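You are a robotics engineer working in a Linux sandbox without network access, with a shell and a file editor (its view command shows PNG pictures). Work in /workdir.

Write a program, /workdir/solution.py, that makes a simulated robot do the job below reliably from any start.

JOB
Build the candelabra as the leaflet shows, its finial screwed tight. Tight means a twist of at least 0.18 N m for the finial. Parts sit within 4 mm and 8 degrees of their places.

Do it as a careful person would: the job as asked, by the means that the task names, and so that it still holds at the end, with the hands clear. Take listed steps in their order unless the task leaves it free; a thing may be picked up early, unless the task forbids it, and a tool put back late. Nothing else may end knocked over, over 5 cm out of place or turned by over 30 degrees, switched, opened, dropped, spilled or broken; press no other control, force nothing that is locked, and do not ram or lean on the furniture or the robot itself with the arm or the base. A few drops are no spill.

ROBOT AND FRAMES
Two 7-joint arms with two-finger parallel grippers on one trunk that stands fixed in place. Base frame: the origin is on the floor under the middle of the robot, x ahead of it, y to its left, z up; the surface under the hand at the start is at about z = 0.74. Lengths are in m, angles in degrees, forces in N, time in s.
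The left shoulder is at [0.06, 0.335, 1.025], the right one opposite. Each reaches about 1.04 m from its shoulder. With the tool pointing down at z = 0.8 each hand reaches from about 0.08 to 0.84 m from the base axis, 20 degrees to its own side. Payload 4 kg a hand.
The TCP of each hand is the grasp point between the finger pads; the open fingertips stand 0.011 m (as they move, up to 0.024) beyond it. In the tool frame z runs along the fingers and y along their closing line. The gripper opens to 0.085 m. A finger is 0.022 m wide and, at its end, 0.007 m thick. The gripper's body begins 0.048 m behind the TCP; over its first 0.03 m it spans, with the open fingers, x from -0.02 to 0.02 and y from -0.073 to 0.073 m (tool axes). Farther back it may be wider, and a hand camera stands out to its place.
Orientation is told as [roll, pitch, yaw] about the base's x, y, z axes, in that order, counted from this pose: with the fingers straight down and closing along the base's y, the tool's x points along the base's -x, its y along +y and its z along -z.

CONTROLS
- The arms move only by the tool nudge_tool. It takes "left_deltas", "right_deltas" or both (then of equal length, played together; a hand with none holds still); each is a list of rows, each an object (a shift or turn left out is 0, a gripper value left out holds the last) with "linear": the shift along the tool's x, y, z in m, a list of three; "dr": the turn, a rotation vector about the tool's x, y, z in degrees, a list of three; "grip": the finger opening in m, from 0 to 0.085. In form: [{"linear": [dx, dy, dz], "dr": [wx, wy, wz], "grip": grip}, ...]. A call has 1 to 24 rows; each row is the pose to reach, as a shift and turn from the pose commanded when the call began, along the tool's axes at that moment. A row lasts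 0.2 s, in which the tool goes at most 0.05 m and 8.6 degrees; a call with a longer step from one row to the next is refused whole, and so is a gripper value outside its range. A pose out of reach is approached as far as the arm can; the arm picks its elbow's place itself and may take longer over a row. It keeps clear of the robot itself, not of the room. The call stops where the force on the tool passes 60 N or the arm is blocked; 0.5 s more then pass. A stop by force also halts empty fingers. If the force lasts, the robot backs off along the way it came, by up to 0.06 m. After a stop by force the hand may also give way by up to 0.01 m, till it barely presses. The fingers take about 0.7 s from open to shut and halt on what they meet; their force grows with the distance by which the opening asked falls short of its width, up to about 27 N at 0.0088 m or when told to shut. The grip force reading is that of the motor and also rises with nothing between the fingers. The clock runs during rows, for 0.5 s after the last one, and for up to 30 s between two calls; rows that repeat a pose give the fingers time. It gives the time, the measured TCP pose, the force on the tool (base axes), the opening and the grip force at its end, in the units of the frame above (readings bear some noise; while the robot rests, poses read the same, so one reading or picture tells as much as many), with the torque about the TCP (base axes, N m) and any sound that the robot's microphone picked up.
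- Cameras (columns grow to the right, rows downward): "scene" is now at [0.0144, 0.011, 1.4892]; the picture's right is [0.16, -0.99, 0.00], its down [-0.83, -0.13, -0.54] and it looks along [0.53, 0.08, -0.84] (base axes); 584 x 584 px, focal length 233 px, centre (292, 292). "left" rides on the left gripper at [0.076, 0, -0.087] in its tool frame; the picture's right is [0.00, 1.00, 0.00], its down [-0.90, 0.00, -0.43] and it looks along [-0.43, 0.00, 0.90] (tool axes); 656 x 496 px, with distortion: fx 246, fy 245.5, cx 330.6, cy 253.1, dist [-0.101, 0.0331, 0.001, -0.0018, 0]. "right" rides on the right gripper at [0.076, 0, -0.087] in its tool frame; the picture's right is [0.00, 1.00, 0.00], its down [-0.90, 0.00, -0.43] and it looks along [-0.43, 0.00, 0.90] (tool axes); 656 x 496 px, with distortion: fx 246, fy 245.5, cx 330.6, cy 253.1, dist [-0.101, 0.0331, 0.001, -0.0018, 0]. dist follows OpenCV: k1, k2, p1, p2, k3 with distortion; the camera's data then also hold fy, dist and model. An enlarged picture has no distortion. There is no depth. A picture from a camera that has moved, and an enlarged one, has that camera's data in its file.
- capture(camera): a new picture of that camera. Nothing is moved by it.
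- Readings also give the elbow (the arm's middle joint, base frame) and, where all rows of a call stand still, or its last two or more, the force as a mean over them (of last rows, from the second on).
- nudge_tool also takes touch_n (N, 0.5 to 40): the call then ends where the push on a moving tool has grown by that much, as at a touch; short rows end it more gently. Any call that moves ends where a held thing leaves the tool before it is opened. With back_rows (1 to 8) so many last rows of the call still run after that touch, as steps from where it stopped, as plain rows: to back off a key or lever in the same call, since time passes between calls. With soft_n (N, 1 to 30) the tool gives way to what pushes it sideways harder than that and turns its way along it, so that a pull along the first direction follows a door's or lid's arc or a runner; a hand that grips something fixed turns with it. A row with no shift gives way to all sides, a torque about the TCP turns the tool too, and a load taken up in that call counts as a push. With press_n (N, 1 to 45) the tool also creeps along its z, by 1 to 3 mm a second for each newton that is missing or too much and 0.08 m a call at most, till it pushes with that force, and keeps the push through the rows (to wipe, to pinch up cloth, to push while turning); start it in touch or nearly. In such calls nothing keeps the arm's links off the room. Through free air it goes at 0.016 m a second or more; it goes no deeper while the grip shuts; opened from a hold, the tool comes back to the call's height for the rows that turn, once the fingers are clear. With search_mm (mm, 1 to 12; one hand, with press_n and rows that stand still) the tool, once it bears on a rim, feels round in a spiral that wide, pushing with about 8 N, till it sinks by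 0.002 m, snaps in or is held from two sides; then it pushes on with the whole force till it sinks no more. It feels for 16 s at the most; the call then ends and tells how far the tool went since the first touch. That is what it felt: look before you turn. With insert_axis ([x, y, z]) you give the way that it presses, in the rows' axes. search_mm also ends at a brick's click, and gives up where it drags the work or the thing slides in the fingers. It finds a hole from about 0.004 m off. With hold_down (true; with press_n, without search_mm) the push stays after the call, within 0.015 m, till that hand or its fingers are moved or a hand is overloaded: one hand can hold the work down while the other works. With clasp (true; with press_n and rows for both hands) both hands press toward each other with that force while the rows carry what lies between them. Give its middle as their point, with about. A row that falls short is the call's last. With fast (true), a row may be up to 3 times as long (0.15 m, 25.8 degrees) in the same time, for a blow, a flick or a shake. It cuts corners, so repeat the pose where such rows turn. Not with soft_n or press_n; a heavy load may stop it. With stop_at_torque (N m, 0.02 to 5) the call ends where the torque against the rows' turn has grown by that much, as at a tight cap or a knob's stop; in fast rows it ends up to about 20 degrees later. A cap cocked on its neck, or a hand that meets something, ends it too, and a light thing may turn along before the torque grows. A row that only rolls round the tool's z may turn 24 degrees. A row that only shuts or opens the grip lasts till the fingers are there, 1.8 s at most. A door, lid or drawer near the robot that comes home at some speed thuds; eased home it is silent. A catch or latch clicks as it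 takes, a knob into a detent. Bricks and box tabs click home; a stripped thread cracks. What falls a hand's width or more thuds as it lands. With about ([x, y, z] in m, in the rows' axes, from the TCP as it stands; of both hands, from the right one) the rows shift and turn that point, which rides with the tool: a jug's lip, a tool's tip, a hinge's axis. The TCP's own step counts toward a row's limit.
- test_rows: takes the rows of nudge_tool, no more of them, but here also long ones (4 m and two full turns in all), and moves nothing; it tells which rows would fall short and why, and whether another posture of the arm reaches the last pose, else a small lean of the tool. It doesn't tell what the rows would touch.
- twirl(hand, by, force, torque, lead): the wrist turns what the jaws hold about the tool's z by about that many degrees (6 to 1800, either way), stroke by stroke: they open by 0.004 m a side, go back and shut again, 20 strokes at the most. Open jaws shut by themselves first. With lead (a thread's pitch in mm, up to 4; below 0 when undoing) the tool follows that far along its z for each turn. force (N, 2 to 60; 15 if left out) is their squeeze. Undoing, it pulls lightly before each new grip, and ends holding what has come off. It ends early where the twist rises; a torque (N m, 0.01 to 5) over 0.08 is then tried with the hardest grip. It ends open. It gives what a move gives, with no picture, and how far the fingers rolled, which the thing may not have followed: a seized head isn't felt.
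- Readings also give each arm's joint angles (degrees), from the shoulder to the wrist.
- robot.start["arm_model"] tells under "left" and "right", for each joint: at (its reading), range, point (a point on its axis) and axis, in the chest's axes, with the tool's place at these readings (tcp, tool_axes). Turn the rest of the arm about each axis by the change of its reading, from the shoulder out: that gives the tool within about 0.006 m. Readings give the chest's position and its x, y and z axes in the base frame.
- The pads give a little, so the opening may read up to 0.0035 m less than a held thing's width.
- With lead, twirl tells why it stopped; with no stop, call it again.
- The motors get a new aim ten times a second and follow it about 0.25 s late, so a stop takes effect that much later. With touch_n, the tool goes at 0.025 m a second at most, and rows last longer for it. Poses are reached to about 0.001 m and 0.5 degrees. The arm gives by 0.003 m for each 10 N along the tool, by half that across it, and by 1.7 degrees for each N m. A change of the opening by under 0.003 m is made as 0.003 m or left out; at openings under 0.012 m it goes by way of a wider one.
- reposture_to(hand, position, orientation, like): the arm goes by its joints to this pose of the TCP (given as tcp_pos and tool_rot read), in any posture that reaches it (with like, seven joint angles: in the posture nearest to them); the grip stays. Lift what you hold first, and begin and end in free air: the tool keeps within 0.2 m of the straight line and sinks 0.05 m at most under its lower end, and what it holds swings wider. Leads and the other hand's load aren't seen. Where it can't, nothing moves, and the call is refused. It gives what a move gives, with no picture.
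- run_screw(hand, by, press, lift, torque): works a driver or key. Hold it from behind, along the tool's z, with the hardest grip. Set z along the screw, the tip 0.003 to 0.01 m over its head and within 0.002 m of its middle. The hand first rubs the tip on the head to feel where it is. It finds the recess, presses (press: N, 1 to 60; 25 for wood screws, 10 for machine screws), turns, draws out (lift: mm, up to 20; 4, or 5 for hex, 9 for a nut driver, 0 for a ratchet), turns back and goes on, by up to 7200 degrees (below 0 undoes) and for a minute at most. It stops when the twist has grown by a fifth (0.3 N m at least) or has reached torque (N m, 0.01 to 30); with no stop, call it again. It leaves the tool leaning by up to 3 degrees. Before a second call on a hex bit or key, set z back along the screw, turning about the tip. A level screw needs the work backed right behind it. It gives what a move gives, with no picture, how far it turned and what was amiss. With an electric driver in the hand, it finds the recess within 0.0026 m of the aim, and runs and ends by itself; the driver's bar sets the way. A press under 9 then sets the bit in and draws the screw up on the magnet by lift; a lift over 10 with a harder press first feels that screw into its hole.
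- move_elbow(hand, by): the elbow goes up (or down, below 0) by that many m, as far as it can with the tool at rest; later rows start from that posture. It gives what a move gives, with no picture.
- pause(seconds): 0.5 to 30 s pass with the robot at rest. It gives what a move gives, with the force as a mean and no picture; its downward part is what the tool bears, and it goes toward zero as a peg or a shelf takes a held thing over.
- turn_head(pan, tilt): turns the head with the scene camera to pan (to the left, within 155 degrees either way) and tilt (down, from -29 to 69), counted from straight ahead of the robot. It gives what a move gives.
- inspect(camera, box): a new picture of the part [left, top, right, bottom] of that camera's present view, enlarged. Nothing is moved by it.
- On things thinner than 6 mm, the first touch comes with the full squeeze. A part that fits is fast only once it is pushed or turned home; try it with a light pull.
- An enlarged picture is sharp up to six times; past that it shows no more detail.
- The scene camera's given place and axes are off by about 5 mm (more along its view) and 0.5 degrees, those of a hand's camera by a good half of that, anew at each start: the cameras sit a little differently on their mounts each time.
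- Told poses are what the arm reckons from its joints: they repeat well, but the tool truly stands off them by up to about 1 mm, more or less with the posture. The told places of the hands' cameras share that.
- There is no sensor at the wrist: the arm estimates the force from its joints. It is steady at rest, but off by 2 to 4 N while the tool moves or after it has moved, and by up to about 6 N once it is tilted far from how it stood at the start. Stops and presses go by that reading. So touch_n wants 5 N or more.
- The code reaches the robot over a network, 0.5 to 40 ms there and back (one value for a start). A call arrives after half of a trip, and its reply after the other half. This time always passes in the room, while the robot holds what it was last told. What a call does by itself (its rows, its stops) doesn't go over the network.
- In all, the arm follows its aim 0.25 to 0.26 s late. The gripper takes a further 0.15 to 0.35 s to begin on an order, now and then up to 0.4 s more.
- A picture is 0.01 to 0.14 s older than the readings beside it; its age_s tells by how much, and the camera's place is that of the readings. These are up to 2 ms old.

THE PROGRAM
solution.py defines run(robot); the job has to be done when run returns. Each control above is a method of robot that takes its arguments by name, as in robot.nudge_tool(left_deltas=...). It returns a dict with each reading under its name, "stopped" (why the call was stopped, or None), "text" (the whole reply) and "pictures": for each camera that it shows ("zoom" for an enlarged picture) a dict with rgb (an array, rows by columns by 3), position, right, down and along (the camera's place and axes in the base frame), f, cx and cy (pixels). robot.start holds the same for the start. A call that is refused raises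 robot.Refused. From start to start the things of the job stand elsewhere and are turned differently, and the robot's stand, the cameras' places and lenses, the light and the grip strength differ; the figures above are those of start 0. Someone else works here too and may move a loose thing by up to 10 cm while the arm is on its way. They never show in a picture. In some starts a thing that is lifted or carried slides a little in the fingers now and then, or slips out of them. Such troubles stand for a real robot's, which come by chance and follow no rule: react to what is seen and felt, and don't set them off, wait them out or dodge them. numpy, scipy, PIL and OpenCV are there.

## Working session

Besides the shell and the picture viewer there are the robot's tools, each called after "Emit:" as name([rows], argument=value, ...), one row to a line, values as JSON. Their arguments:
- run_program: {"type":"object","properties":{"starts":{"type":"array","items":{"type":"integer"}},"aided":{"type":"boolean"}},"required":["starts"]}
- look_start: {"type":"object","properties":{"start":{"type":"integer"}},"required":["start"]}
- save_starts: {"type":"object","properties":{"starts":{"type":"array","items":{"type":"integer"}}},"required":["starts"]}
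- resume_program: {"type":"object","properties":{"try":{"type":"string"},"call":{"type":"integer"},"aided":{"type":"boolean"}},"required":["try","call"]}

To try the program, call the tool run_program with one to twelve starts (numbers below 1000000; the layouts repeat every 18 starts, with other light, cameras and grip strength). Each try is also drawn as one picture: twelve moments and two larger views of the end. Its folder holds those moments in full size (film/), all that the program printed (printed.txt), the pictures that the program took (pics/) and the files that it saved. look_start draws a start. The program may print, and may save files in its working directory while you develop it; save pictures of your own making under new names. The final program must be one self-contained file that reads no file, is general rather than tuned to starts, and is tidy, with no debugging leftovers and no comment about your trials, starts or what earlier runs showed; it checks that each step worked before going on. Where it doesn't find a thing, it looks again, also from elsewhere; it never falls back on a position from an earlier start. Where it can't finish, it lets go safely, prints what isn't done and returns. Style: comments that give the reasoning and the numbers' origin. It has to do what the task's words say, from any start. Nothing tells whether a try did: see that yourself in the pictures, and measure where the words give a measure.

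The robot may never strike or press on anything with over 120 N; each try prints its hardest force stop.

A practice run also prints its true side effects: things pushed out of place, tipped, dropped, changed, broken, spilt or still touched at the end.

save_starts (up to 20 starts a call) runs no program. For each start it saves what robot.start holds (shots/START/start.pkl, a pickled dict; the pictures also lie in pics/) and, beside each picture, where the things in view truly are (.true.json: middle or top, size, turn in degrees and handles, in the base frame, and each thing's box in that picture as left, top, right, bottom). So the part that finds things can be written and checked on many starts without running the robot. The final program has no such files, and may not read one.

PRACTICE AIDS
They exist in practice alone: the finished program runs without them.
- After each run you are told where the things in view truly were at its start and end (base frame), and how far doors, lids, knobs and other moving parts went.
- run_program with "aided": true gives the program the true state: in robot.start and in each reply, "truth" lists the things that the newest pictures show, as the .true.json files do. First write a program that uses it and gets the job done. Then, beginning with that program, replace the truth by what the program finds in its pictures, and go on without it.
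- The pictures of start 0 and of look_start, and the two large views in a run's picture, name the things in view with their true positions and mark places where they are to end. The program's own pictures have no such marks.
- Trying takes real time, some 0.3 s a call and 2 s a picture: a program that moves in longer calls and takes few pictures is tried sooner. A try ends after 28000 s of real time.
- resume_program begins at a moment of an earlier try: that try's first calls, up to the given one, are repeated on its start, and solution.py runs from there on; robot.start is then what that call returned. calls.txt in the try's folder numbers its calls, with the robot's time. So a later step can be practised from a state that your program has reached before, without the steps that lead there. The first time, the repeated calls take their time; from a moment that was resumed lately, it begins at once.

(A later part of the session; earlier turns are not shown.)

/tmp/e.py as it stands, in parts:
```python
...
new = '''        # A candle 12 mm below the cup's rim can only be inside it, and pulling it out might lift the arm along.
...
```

Emit:
run_program(starts=[95,96,97,98,99,100,101,102,103,104])

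```text
start 95: the program ran to its end; ended at 1007 s after 527 calls; force stops 0; side effects: none; picture: runs/046_start95/film.png
truly, at the start (base frame, m): candelabra foot middle [0.455, 0.011, 0.814], turned -92.0 degrees; crystal ball middle [0.375, 0.521, 0.765], turned -91.0 degrees; arm hub middle [0.45, 0.163, 0.753], turned -146.0 degrees; candle arm middle [0.429, -0.291, 0.755], turned -39.0 degrees; drip dish middle [0.277, 0.236, 0.749], turned -137.0 degrees; taper candle middle [0.31, 0.42, 0.81], turned -89.0 degrees; candle arm middle [0.249, -0.286, 0.768], turned 75.0 degrees; drip dish middle [0.317, 0.114, 0.749], turned -36.0 degrees; taper candle middle [0.368, 0.421, 0.81], turned -89.0 degrees; candle arm middle [0.321, -0.02, 0.768], turned -117.0 degrees; drip dish middle [0.461, 0.334, 0.749], turned -144.0 degrees; taper candle middle [0.426, 0.422, 0.81], turned -89.0 degrees; candle arm middle [0.573, -0.05, 0.768], turned 84.0 degrees; drip dish middle [0.661, 0.224, 0.749], turned 4.0 degrees; taper candle middle [0.484, 0.423, 0.81], turned -89.0 degrees; finial middle [0.669, 0.105, 0.753], turned -143.0 degrees
truly, at the end (base frame, m): candelabra foot middle [0.455, 0.011, 0.814], turned -92.0 degrees; crystal ball middle [0.455, 0.01, 0.825], turned 180.0 degrees; arm hub middle [0.455, 0.01, 0.863], turned -146.0 degrees; candle arm middle [0.495, -0.049, 0.885], turned -56.0 degrees; drip dish middle [0.548, 0.073, 0.898], turned -162.0 degrees; taper candle middle [0.518, -0.083, 0.958], turned 152.0 degrees; candle arm middle [0.514, 0.051, 0.885], turned 34.0 degrees; drip dish middle [0.392, 0.103, 0.898], turned -41.0 degrees; taper candle middle [0.392, 0.104, 0.958], turned -140.0 degrees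; candle arm middle [0.396, -0.03, 0.885], turned -146.0 degrees; drip dish middle [0.362, -0.053, 0.898], turned 164.0 degrees; taper candle middle [0.548, 0.074, 0.958], turned -125.0 degrees; candle arm middle [0.415, 0.07, 0.885], turned 124.0 degrees; drip dish middle [0.517, -0.082, 0.898], turned -26.0 degrees; taper candle middle [0.362, -0.053, 0.958], turned -158.0 degrees; finial middle [0.455, 0.011, 0.906], turned 5.0 degrees
The candelabra is built.

start 96: the program ran to its end; ended at 912 s after 481 calls; force stops 0; side effects: none; picture: runs/046_start96/film.png
truly, at the start (base frame, m): candelabra foot middle [0.37, -0.046, 0.814], turned 124.0 degrees; crystal ball middle [0.665, 0.016, 0.765], turned 109.0 degrees; arm hub middle [0.568, 0.017, 0.753], turned -110.0 degrees; candle arm middle [0.318, -0.333, 0.768], turned -67.0 degrees; drip dish middle [0.365, 0.238, 0.749], turned 50.0 degrees; taper candle middle [0.344, 0.403, 0.81], turned -94.0 degrees; candle arm middle [0.444, -0.279, 0.778], turned -114.0 degrees; drip dish middle [0.657, 0.213, 0.749], turned 116.0 degrees; taper candle middle [0.402, 0.398, 0.81], turned -94.0 degrees; candle arm middle [0.567, -0.336, 0.77], turned 110.0 degrees; drip dish middle [0.525, 0.271, 0.749], turned 127.0 degrees; taper candle middle [0.46, 0.394, 0.81], turned -94.0 degrees; candle arm middle [0.624, -0.094, 0.768], turned 139.0 degrees; drip dish middle [0.56, 0.111, 0.749], turned -90.0 degrees; taper candle middle [0.518, 0.39, 0.81], turned -94.0 degrees; finial middle [0.727, 0.094, 0.753], turned 99.0 degrees
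truly, at the end (base frame, m): candelabra foot middle [0.37, -0.045, 0.814], turned 124.0 degrees; crystal ball middle [0.37, -0.046, 0.825], turned 45.0 degrees; arm hub middle [0.37, -0.046, 0.863], turned -90.0 degrees; candle arm middle [0.441, -0.046, 0.885], turned 0.0 degrees; drip dish middle [0.482, -0.046, 0.898], turned 18.0 degrees; taper candle middle [0.369, -0.159, 0.958], turned -168.0 degrees; candle arm middle [0.369, -0.117, 0.885], turned -90.0 degrees; drip dish middle [0.259, -0.046, 0.898], turned 64.0 degrees; taper candle middle [0.483, -0.046, 0.958], turned -145.0 degrees; candle arm middle [0.37, 0.026, 0.885], turned 90.0 degrees; drip dish middle [0.369, -0.158, 0.898], turned 82.0 degrees; taper candle middle [0.37, 0.067, 0.958], turned -136.0 degrees; candle arm middle [0.298, -0.045, 0.885], turned 180.0 degrees; drip dish middle [0.371, 0.066, 0.898], turned -72.0 degrees; taper candle middle [0.257, -0.045, 0.958], turned -160.0 degrees; finial middle [0.37, -0.045, 0.906], turned -101.0 degrees
The candelabra is built.

start 97: the program ran to its end; ended at 908 s after 460 calls; force stops 0; side effects: none; picture: runs/046_start97/film.png
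truly, at the start (base frame, m): candelabra foot middle [0.509, 0.043, 0.814], turned 36.0 degrees; crystal ball middle [0.377, -0.099, 0.765], turned 96.0 degrees; arm hub middle [0.434, 0.437, 0.753], turned 77.0 degrees; candle arm middle [0.418, -0.201, 0.773], turned -173.0 degrees; drip dish middle [0.522, 0.269, 0.749], turned -54.0 degrees; taper candle middle [0.375, 0.36, 0.81], turned -90.0 degrees; candle arm middle [0.689, 0.009, 0.768], turned -80.0 degrees; drip dish middle [0.339, 0.199, 0.749], turned 139.0 degrees; taper candle middle [0.433, 0.36, 0.81], turned -90.0 degrees; candle arm middle [0.344, 0.055, 0.768], turned -174.0 degrees; drip dish middle [0.618, 0.215, 0.749], turned -88.0 degrees; taper candle middle [0.491, 0.36, 0.81], turned -90.0 degrees; candle arm middle [0.567, -0.384, 0.768], turned 117.0 degrees; drip dish middle [0.735, 0.107, 0.749], turned 179.0 degrees; taper candle middle [0.549, 0.36, 0.81], turned -90.0 degrees; finial middle [0.649, -0.171, 0.753], turned -135.0 degrees
truly, at the end (base frame, m): candelabra foot middle [0.51, 0.043, 0.814], turned 36.0 degrees; crystal ball middle [0.509, 0.043, 0.825], turned 105.0 degrees; arm hub middle [0.51, 0.043, 0.863], turned 35.0 degrees; candle arm middle [0.568, 0.084, 0.885], turned 35.0 degrees; drip dish middle [0.602, 0.107, 0.898], turned -61.0 degrees; taper candle middle [0.575, -0.049, 0.958], turned -139.0 degrees; candle arm middle [0.469, 0.101, 0.885], turned 125.0 degrees; drip dish middle [0.42, -0.021, 0.898], turned 114.0 degrees; taper candle middle [0.445, 0.135, 0.958], turned -119.0 degrees; candle arm middle [0.452, 0.002, 0.885], turned -145.0 degrees; drip dish middle [0.446, 0.134, 0.898], turned -101.0 degrees; taper candle middle [0.601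, 0.109, 0.958], turned -108.0 degrees; candle arm middle [0.551, -0.015, 0.885], turned -55.0 degrees; drip dish middle [0.575, -0.048, 0.898], turned -167.0 degrees; taper candle middle [0.418, -0.023, 0.958], turned -140.0 degrees; finial middle [0.51, 0.043, 0.906], turned -143.0 degrees
The candelabra is built.

start 98: the program ran to its end; ended at 973 s after 507 calls; force stops 0; side effects: none; picture: runs/046_start98/film.png
truly, at the start (base frame, m): candelabra foot middle [0.617, 0.034, 0.814], turned -93.0 degrees; crystal ball middle [0.443, 0.211, 0.765], turned -129.0 degrees; arm hub middle [0.904, 0.236, 0.753], turned 88.0 degrees; candle arm middle [0.447, -0.234, 0.772], turned 17.0 degrees; drip dish middle [0.407, 0.302, 0.749], turned 180.0 degrees; taper candle middle [0.439, 0.378, 0.81], turned -73.0 degrees; candle arm middle [0.576, -0.16, 0.773], turned 3.0 degrees; drip dish middle [0.559, 0.177, 0.749], turned 78.0 degrees; taper candle middle [0.494, 0.395, 0.81], turned -73.0 degrees; candle arm middle [0.683, -0.304, 0.768], turned 175.0 degrees; drip dish middle [0.56, 0.275, 0.749], turned -50.0 degrees; taper candle middle [0.55, 0.411, 0.81], turned -73.0 degrees; candle arm middle [0.77, 0.24, 0.768], turned 114.0 degrees; drip dish middle [0.758, 0.112, 0.749], turned 10.0 degrees; taper candle middle [0.605, 0.428, 0.81], turned -73.0 degrees; finial middle [0.693, 0.292, 0.753], turned -81.0 degrees
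truly, at the end (base frame, m): candelabra foot middle [0.617, 0.034, 0.814], turned -93.0 degrees; crystal ball middle [0.618, 0.034, 0.825], turned -106.0 degrees; arm hub middle [0.618, 0.034, 0.863], turned 129.0 degrees; candle arm middle [0.562, -0.011, 0.885], turned -141.0 degrees; drip dish middle [0.688, -0.053, 0.898], turned 101.0 degrees; taper candle middle [0.706, 0.105, 0.958], turned -113.0 degrees; candle arm middle [0.674, 0.079, 0.885], turned 39.0 degrees; drip dish middle [0.705, 0.104, 0.898], turned 94.0 degrees; taper candle middle [0.53, -0.037, 0.958], turned -124.0 degrees; candle arm middle [0.662, -0.022, 0.885], turned -51.0 degrees; drip dish middle [0.531, -0.036, 0.898], turned -93.0 degrees; taper candle middle [0.547, 0.122, 0.958], turned -102.0 degrees; candle arm middle [0.573, 0.09, 0.885], turned 129.0 degrees; drip dish middle [0.549, 0.121, 0.898], turned 8.0 degrees; taper candle middle [0.688, -0.054, 0.958], turned -92.0 degrees; finial middle [0.617, 0.034, 0.906], turned -42.0 degrees
Looking again: the fingers didn't close on the finial
The candelabra is built.

start 99: the program ran to its end; ended at 1007 s after 548 calls; force stops 0; side effects: none; picture: runs/046_start99/film.png
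truly, at the start (base frame, m): candelabra foot middle [0.606, 0.048, 0.814], turned 89.0 degrees; crystal ball middle [0.384, 0.34, 0.765], turned 168.0 degrees; arm hub middle [0.46, 0.162, 0.753], turned -125.0 degrees; candle arm middle [0.677, -0.129, 0.768], turned 110.0 degrees; drip dish middle [0.669, 0.295, 0.749], turned 121.0 degrees; taper candle middle [0.425, 0.41, 0.81], turned -90.0 degrees; candle arm middle [0.465, -0.287, 0.772], turned 86.0 degrees; drip dish middle [0.457, 0.535, 0.749], turned -19.0 degrees; taper candle middle [0.483, 0.41, 0.81], turned -90.0 degrees; candle arm middle [0.449, -0.042, 0.768], turned 40.0 degrees; drip dish middle [0.55, 0.286, 0.749], turned -149.0 degrees; taper candle middle [0.541, 0.41, 0.81], turned -90.0 degrees; candle arm middle [0.573, -0.212, 0.758], turned 65.0 degrees; drip dish middle [0.781, 0.102, 0.749], turned -10.0 degrees; taper candle middle [0.599, 0.41, 0.81], turned -90.0 degrees; finial middle [0.793, 0.338, 0.753], turned -142.0 degrees
truly, at the end (base frame, m): candelabra foot middle [0.606, 0.048, 0.814], turned 89.0 degrees; crystal ball middle [0.607, 0.048, 0.825], turned 134.0 degrees; arm hub middle [0.606, 0.047, 0.863], turned -146.0 degrees; candle arm middle [0.547, 0.007, 0.885], turned -146.0 degrees; drip dish middle [0.668, -0.045, 0.898], turned 122.0 degrees; taper candle middle [0.669, -0.047, 0.958], turned -104.0 degrees; candle arm middle [0.646, -0.012, 0.885], turned -56.0 degrees; drip dish middle [0.698, 0.109, 0.898], turned -125.0 degrees; taper candle middle [0.7, 0.111, 0.958], turned 179.0 degrees; candle arm middle [0.567, 0.107, 0.885], turned 124.0 degrees; drip dish middle [0.545, 0.14, 0.898], turned -162.0 degrees; taper candle middle [0.544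, 0.141, 0.958], turned -114.0 degrees; candle arm middle [0.666, 0.087, 0.885], turned 34.0 degrees; drip dish middle [0.513, -0.015, 0.898], turned -71.0 degrees; taper candle middle [0.513, -0.016, 0.958], turned -139.0 degrees; finial middle [0.606, 0.048, 0.906], turned -163.0 degrees
The candelabra is built.

start 100: the program ran to its end; ended at 901 s after 450 calls; force stops 0; side effects: none; picture: runs/046_start100/film.png
truly, at the start (base frame, m): candelabra foot middle [0.491, -0.033, 0.814], turned -98.0 degrees; crystal ball middle [0.515, 0.142, 0.765], turned 42.0 degrees; arm hub middle [0.816, 0.204, 0.753], turned 146.0 degrees; candle arm middle [0.328, -0.231, 0.769], turned 166.0 degrees; drip dish middle [0.565, 0.238, 0.749], turned 126.0 degrees; taper candle middle [0.425, 0.362, 0.81], turned -90.0 degrees; candle arm middle [0.427, -0.245, 0.778], turned -92.0 degrees; drip dish middle [0.337, 0.194, 0.749], turned 78.0 degrees; taper candle middle [0.483, 0.362, 0.81], turned -90.0 degrees; candle arm middle [0.336, -0.114, 0.768], turned 152.0 degrees; drip dish middle [0.623, -0.028, 0.749], turned 160.0 degrees; taper candle middle [0.541, 0.362, 0.81], turned -90.0 degrees; candle arm middle [0.637, -0.31, 0.768], turned 85.0 degrees; drip dish middle [0.703, 0.123, 0.749], turned -53.0 degrees; taper candle middle [0.599, 0.362, 0.81], turned -90.0 degrees; finial middle [0.413, 0.204, 0.753], turned -119.0 degrees
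truly, at the end (base frame, m): candelabra foot middle [0.491, -0.033, 0.814], turned -98.0 degrees; crystal ball middle [0.49, -0.034, 0.825], turned -16.0 degrees; arm hub middle [0.491, -0.034, 0.863], turned 145.0 degrees; candle arm middle [0.549, -0.075, 0.885], turned -35.0 degrees; drip dish middle [0.426, -0.125, 0.898], turned 85.0 degrees; taper candle middle [0.425, -0.125, 0.958], turned -145.0 degrees; candle arm middle [0.449, -0.092, 0.885], turned -125.0 degrees; drip dish middle [0.582, -0.098, 0.898], turned 41.0 degrees; taper candle middle [0.556, 0.059, 0.958], turned -115.0 degrees; candle arm middle [0.433, 0.008, 0.885], turned 145.0 degrees; drip dish middle [0.401, 0.031, 0.898], turned 155.0 degrees; taper candle middle [0.399, 0.032, 0.958], turned -137.0 degrees; candle arm middle [0.532, 0.025, 0.885], turned 55.0 degrees; drip dish middle [0.556, 0.058, 0.898], turned -58.0 degrees; taper candle middle [0.583, -0.099, 0.958], turned -140.0 degrees; finial middle [0.491, -0.033, 0.906], turned -164.0 degrees
The candelabra is built.

start 101: the program ran to its end; ended at 861 s after 449 calls; force stops 0; side effects: none; picture: runs/046_start101/film.png
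truly, at the start (base frame, m): candelabra foot middle [0.579, 0.073, 0.814], turned 126.0 degrees; crystal ball middle [0.432, 0.173, 0.765], turned -169.0 degrees; arm hub middle [0.504, 0.31, 0.753], turned 102.0 degrees; candle arm middle [0.352, -0.156, 0.768], turned -107.0 degrees; drip dish middle [0.409, 0.368, 0.749], turned 71.0 degrees; taper candle middle [0.425, 0.46, 0.81], turned -90.0 degrees; candle arm middle [0.389, 0.06, 0.768], turned 132.0 degrees; drip dish middle [0.423, 0.554, 0.749], turned 115.0 degrees; taper candle middle [0.483, 0.46, 0.81], turned -90.0 degrees; candle arm middle [0.468, -0.181, 0.777], turned 155.0 degrees; drip dish middle [0.682, 0.337, 0.749], turned -30.0 degrees; taper candle middle [0.541, 0.46, 0.81], turned -90.0 degrees; candle arm middle [0.655, -0.15, 0.769], turned -1.0 degrees; drip dish middle [0.573, 0.578, 0.749], turned -49.0 degrees; taper candle middle [0.599, 0.46, 0.81], turned -90.0 degrees; finial middle [0.635, 0.225, 0.753], turned 124.0 degrees
truly, at the end (base frame, m): candelabra foot middle [0.579, 0.073, 0.814], turned 126.0 degrees; crystal ball middle [0.579, 0.073, 0.825], turned -135.0 degrees; arm hub middle [0.579, 0.073, 0.863], turned 120.0 degrees; candle arm middle [0.615, 0.011, 0.885], turned -60.0 degrees; drip dish middle [0.484, 0.016, 0.898], turned 42.0 degrees; taper candle middle [0.677, 0.131, 0.958], turned -126.0 degrees; candle arm middle [0.543, 0.135, 0.885], turned 120.0 degrees; drip dish middle [0.636, -0.022, 0.898], turned 82.0 degrees; taper candle middle [0.636, -0.025, 0.958], turned -54.0 degrees; candle arm middle [0.517, 0.037, 0.885], turned -150.0 degrees; drip dish middle [0.523, 0.169, 0.898], turned -48.0 degrees; taper candle middle [0.521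, 0.17, 0.958], turned -117.0 degrees; candle arm middle [0.641, 0.109, 0.885], turned 30.0 degrees; drip dish middle [0.675, 0.13, 0.898], turned -87.0 degrees; taper candle middle [0.481, 0.016, 0.958], turned -139.0 degrees; finial middle [0.579, 0.073, 0.906], turned -145.0 degrees
The candelabra is built.

start 102: the program ran to its end; ended at 940 s after 508 calls; force stops 0; side effects: none; picture: runs/046_start102/film.png
truly, at the start (base frame, m): candelabra foot middle [0.679, 0.036, 0.814], turned -90.0 degrees; crystal ball middle [0.674, 0.195, 0.765], turned 10.0 degrees; arm hub middle [0.586, 0.531, 0.753], turned -113.0 degrees; candle arm middle [0.523, 0.051, 0.768], turned 89.0 degrees; drip dish middle [0.766, 0.263, 0.749], turned -7.0 degrees; taper candle middle [0.475, 0.41, 0.81], turned -90.0 degrees; candle arm middle [0.463, -0.248, 0.773], turned 4.0 degrees; drip dish middle [0.589, 0.2, 0.749], turned 55.0 degrees; taper candle middle [0.533, 0.41, 0.81], turned -90.0 degrees; candle arm middle [0.71, -0.159, 0.768], turned -87.0 degrees; drip dish middle [0.458, 0.32, 0.749], turned 131.0 degrees; taper candle middle [0.591, 0.41, 0.81], turned -90.0 degrees; candle arm middle [0.482, -0.068, 0.768], turned 165.0 degrees; drip dish middle [0.74, 0.455, 0.749], turned -172.0 degrees; taper candle middle [0.649, 0.41, 0.81], turned -90.0 degrees; finial middle [0.481, 0.23, 0.753], turned -153.0 degrees
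truly, at the end (base frame, m): candelabra foot middle [0.636, 0.061, 0.814], turned -90.0 degrees; crystal ball middle [0.636, 0.061, 0.825], turned 14.0 degrees; arm hub middle [0.636, 0.061, 0.863], turned -146.0 degrees; candle arm middle [0.596, 0.12, 0.885], turned 124.0 degrees; drip dish middle [0.543, -0.001, 0.898], turned -42.0 degrees; taper candle middle [0.699, -0.033, 0.958], turned -80.0 degrees; candle arm middle [0.676, 0.002, 0.885], turned -56.0 degrees; drip dish middle [0.574, 0.154, 0.898], turned 51.0 degrees; taper candle middle [0.729, 0.124, 0.958], turned -174.0 degrees; candle arm middle [0.695, 0.101, 0.885], turned 34.0 degrees; drip dish middle [0.727, 0.123, 0.898], turned 83.0 degrees; taper candle middle [0.573, 0.155, 0.958], turned -113.0 degrees; candle arm middle [0.577, 0.021, 0.885], turned -146.0 degrees; drip dish middle [0.698, -0.032, 0.898], turned 177.0 degrees; taper candle middle [0.543, -0.003, 0.958], turned -134.0 degrees; finial middle [0.636, 0.061, 0.906], turned 27.0 degrees
The candelabra is built.

start 103: the program ran to its end; ended at 910 s after 469 calls; force stops 0; side effects: none; picture: runs/046_start103/film.png
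truly, at the start (base frame, m): candelabra foot middle [0.385, -0.026, 0.814], turned 59.0 degrees; crystal ball middle [0.567, -0.068, 0.765], turned -50.0 degrees; arm hub middle [0.563, 0.088, 0.753], turned -100.0 degrees; candle arm middle [0.418, -0.282, 0.769], turned 158.0 degrees; drip dish middle [0.398, 0.153, 0.749], turned -4.0 degrees; taper candle middle [0.498, 0.226, 0.81], turned -85.0 degrees; candle arm middle [0.516, -0.306, 0.778], turned -93.0 degrees; drip dish middle [0.312, 0.327, 0.749], turned 97.0 degrees; taper candle middle [0.556, 0.231, 0.81], turned -85.0 degrees; candle arm middle [0.602, -0.172, 0.768], turned -150.0 degrees; drip dish middle [0.674, -0.033, 0.749], turned 106.0 degrees; taper candle middle [0.614, 0.237, 0.81], turned -85.0 degrees; candle arm middle [0.583, -0.356, 0.757], turned -31.0 degrees; drip dish middle [0.412, 0.306, 0.749], turned 153.0 degrees; taper candle middle [0.671, 0.242, 0.81], turned -85.0 degrees; finial middle [0.652, 0.295, 0.753], turned 171.0 degrees
truly, at the end (base frame, m): candelabra foot middle [0.385, -0.026, 0.814], turned 59.0 degrees; crystal ball middle [0.384, -0.026, 0.825], turned -75.0 degrees; arm hub middle [0.385, -0.026, 0.863], turned -146.0 degrees; candle arm middle [0.326, -0.066, 0.885], turned -146.0 degrees; drip dish middle [0.477, 0.037, 0.898], turned -18.0 degrees; taper candle middle [0.478, 0.037, 0.958], turned -108.0 degrees; candle arm middle [0.345, 0.033, 0.885], turned 124.0 degrees; drip dish middle [0.294, -0.089, 0.898], turned 46.0 degrees; taper candle middle [0.449, -0.119, 0.958], turned -123.0 degrees; candle arm middle [0.425, -0.085, 0.885], turned -56.0 degrees; drip dish middle [0.323, 0.066, 0.898], turned 143.0 degrees; taper candle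 middle [0.321, 0.067, 0.958], turned -121.0 degrees; candle arm middle [0.444, 0.014, 0.885], turned 34.0 degrees; drip dish middle [0.448, -0.119, 0.898], turned 121.0 degrees; taper candle middle [0.292, -0.089, 0.958], turned -138.0 degrees; finial middle [0.385, -0.026, 0.906], turned -171.0 degrees
The candelabra is built.

start 104: the program ran to its end; ended at 849 s after 449 calls; force stops 0; side effects: none; picture: runs/046_start104/film.png
truly, at the start (base frame, m): candelabra foot middle [0.567, 0.099, 0.814], turned -136.0 degrees; crystal ball middle [0.482, 0.325, 0.765], turned 23.0 degrees; arm hub middle [0.609, 0.314, 0.753], turned -85.0 degrees; candle arm middle [0.493, -0.226, 0.769], turned -107.0 degrees; drip dish middle [0.428, 0.429, 0.749], turned -84.0 degrees; taper candle middle [0.515, 0.487, 0.81], turned -90.0 degrees; candle arm middle [0.56, -0.121, 0.778], turned -86.0 degrees; drip dish middle [0.576, 0.402, 0.749], turned -104.0 degrees; taper candle middle [0.573, 0.487, 0.81], turned -90.0 degrees; candle arm middle [0.668, -0.168, 0.772], turned 45.0 degrees; drip dish middle [0.694, 0.375, 0.749], turned -21.0 degrees; taper candle middle [0.631, 0.487, 0.81], turned -90.0 degrees; candle arm middle [0.78, 0.115, 0.768], turned -56.0 degrees; drip dish middle [0.7, 0.28, 0.749], turned -79.0 degrees; taper candle middle [0.689, 0.486, 0.81], turned -90.0 degrees; finial middle [0.771, 0.223, 0.753], turned -77.0 degrees
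truly, at the end (base frame, m): candelabra foot middle [0.567, 0.099, 0.814], turned -137.0 degrees; crystal ball middle [0.567, 0.099, 0.825], turned 74.0 degrees; arm hub middle [0.567, 0.099, 0.863], turned -71.0 degrees; candle arm middle [0.635, 0.122, 0.885], turned 19.0 degrees; drip dish middle [0.672, 0.135, 0.898], turned -103.0 degrees; taper candle middle [0.461, 0.061, 0.958], turned -145.0 degrees; candle arm middle [0.5, 0.075, 0.885], turned -161.0 degrees; drip dish middle [0.531, 0.203, 0.898], turned -128.0 degrees; taper candle middle [0.531, 0.206, 0.958], turned -115.0 degrees; candle arm middle [0.544, 0.166, 0.885], turned 109.0 degrees; drip dish middle [0.604, -0.007, 0.898], turned -54.0 degrees; taper candle middle [0.674, 0.135, 0.958], turned -140.0 degrees; candle arm middle [0.591, 0.031, 0.885], turned -71.0 degrees; drip dish middle [0.463, 0.061, 0.898], turned -114.0 degrees; taper candle middle [0.605, -0.008, 0.958], turned -162.0 degrees; finial middle [0.567, 0.099, 0.906], turned -144.0 degrees
The candelabra is built.
```

```bash
cd /workdir; cmp solution.py dev/final_v3.py && echo "delivered file = tested file"; python3 - <<'E'
from PIL import Image, ImageDraw
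import glob
W=Image.new("RGB",(5*380,2*380))
for i,n in enumerate(range(95,105)):
    f=sorted(glob.glob(f"runs/046_start{n}/film/*"))
    if i==0: print(f)
    im=Image.open([x for x in f if x.endswith(("png","jpg"))][11]).convert("RGB"); w,h=im.size
    im=im.crop((int(.25*w),int(.2*h),int(.75*w),int(.7*h))).resize((380,380),Image.LANCZOS)
    ImageDraw.Draw(im).text((5,5),str(n),fill="yellow"); W.paste(im,(i%5*380,i//5*380))
W.save("/tmp/ends.png")
E
cat runs/046_start98/printed.txt; grep -c twirl runs/046_start*/calls.txt
```

```text
delivered file = tested file
['runs/046_start95/film/00_0s.png', 'runs/046_start95/film/01_38s.png', 'runs/046_start95/film/02_70s.png', 'runs/046_start95/film/03_98s.png', 'runs/046_start95/film/04_129s.png', 'runs/046_start95/film/05_167s.png', 'runs/046_start95/film/06_221s.png', 'runs/046_start95/film/07_422s.png', 'runs/046_start95/film/08_526s.png', 'runs/046_start95/film/09_651s.png', 'runs/046_start95/film/10_847s.png', 'runs/046_start95/film/11_1007s.png']
Looking again: the fingers didn't close on the finial
The candelabra is built.
runs/046_start100/calls.txt:6
runs/046_start101/calls.txt:6
runs/046_start102/calls.txt:6
runs/046_start103/calls.txt:6
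runs/046_start104/calls.txt:6
runs/046_start95/calls.txt:6
runs/046_start96/calls.txt:6
runs/046_start97/calls.txt:6
runs/046_start98/calls.txt:6
runs/046_start99/calls.txt:6
```

View /tmp/ends.png

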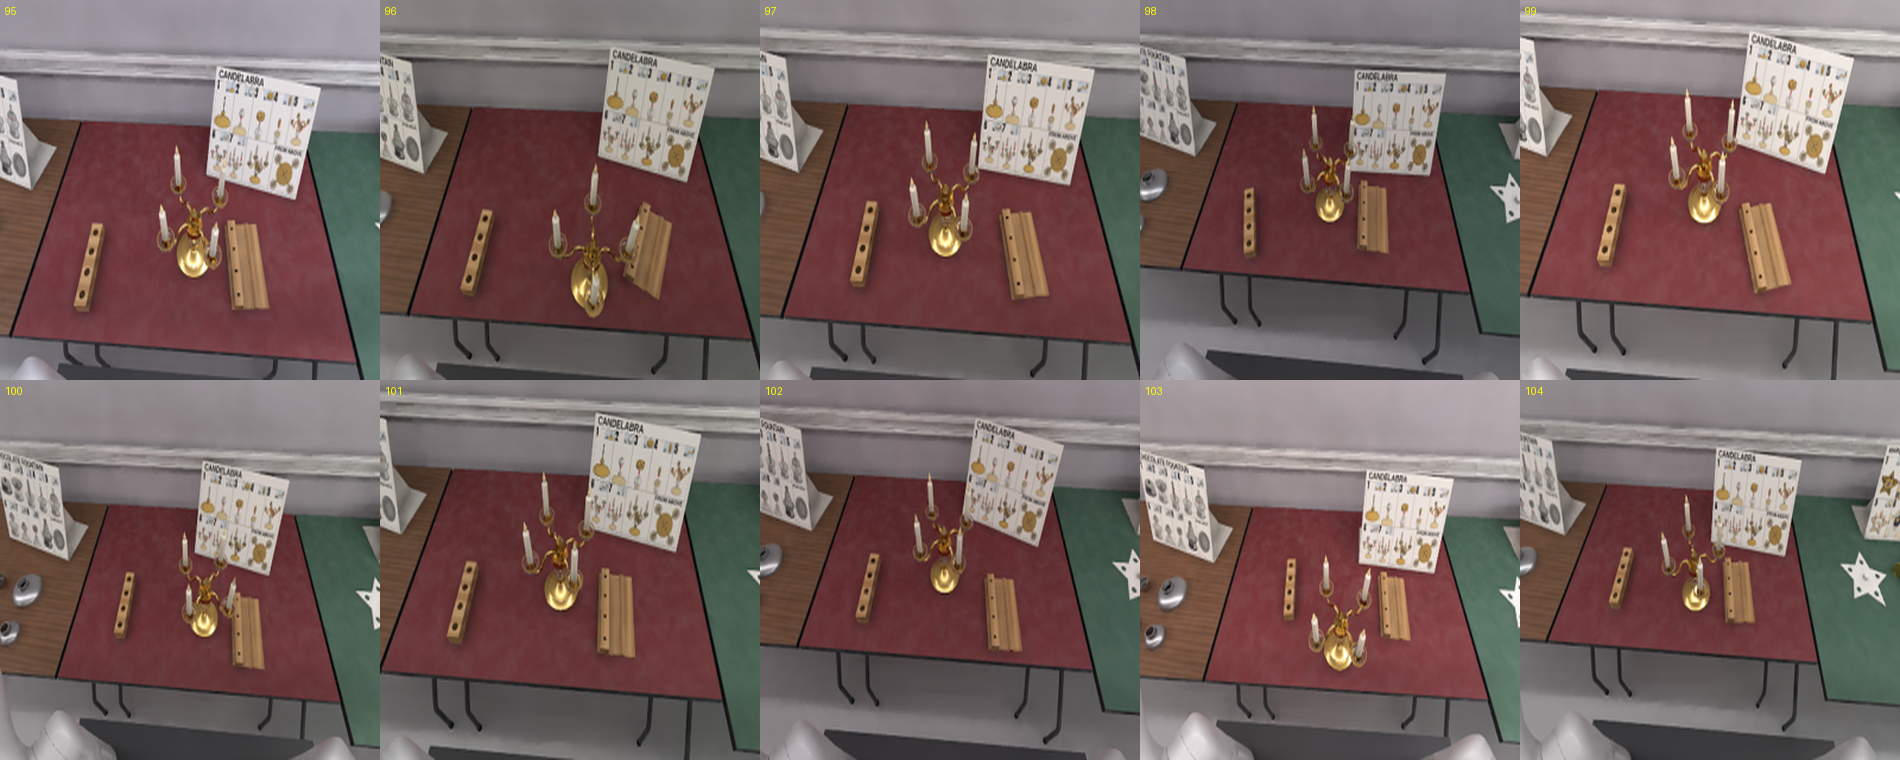

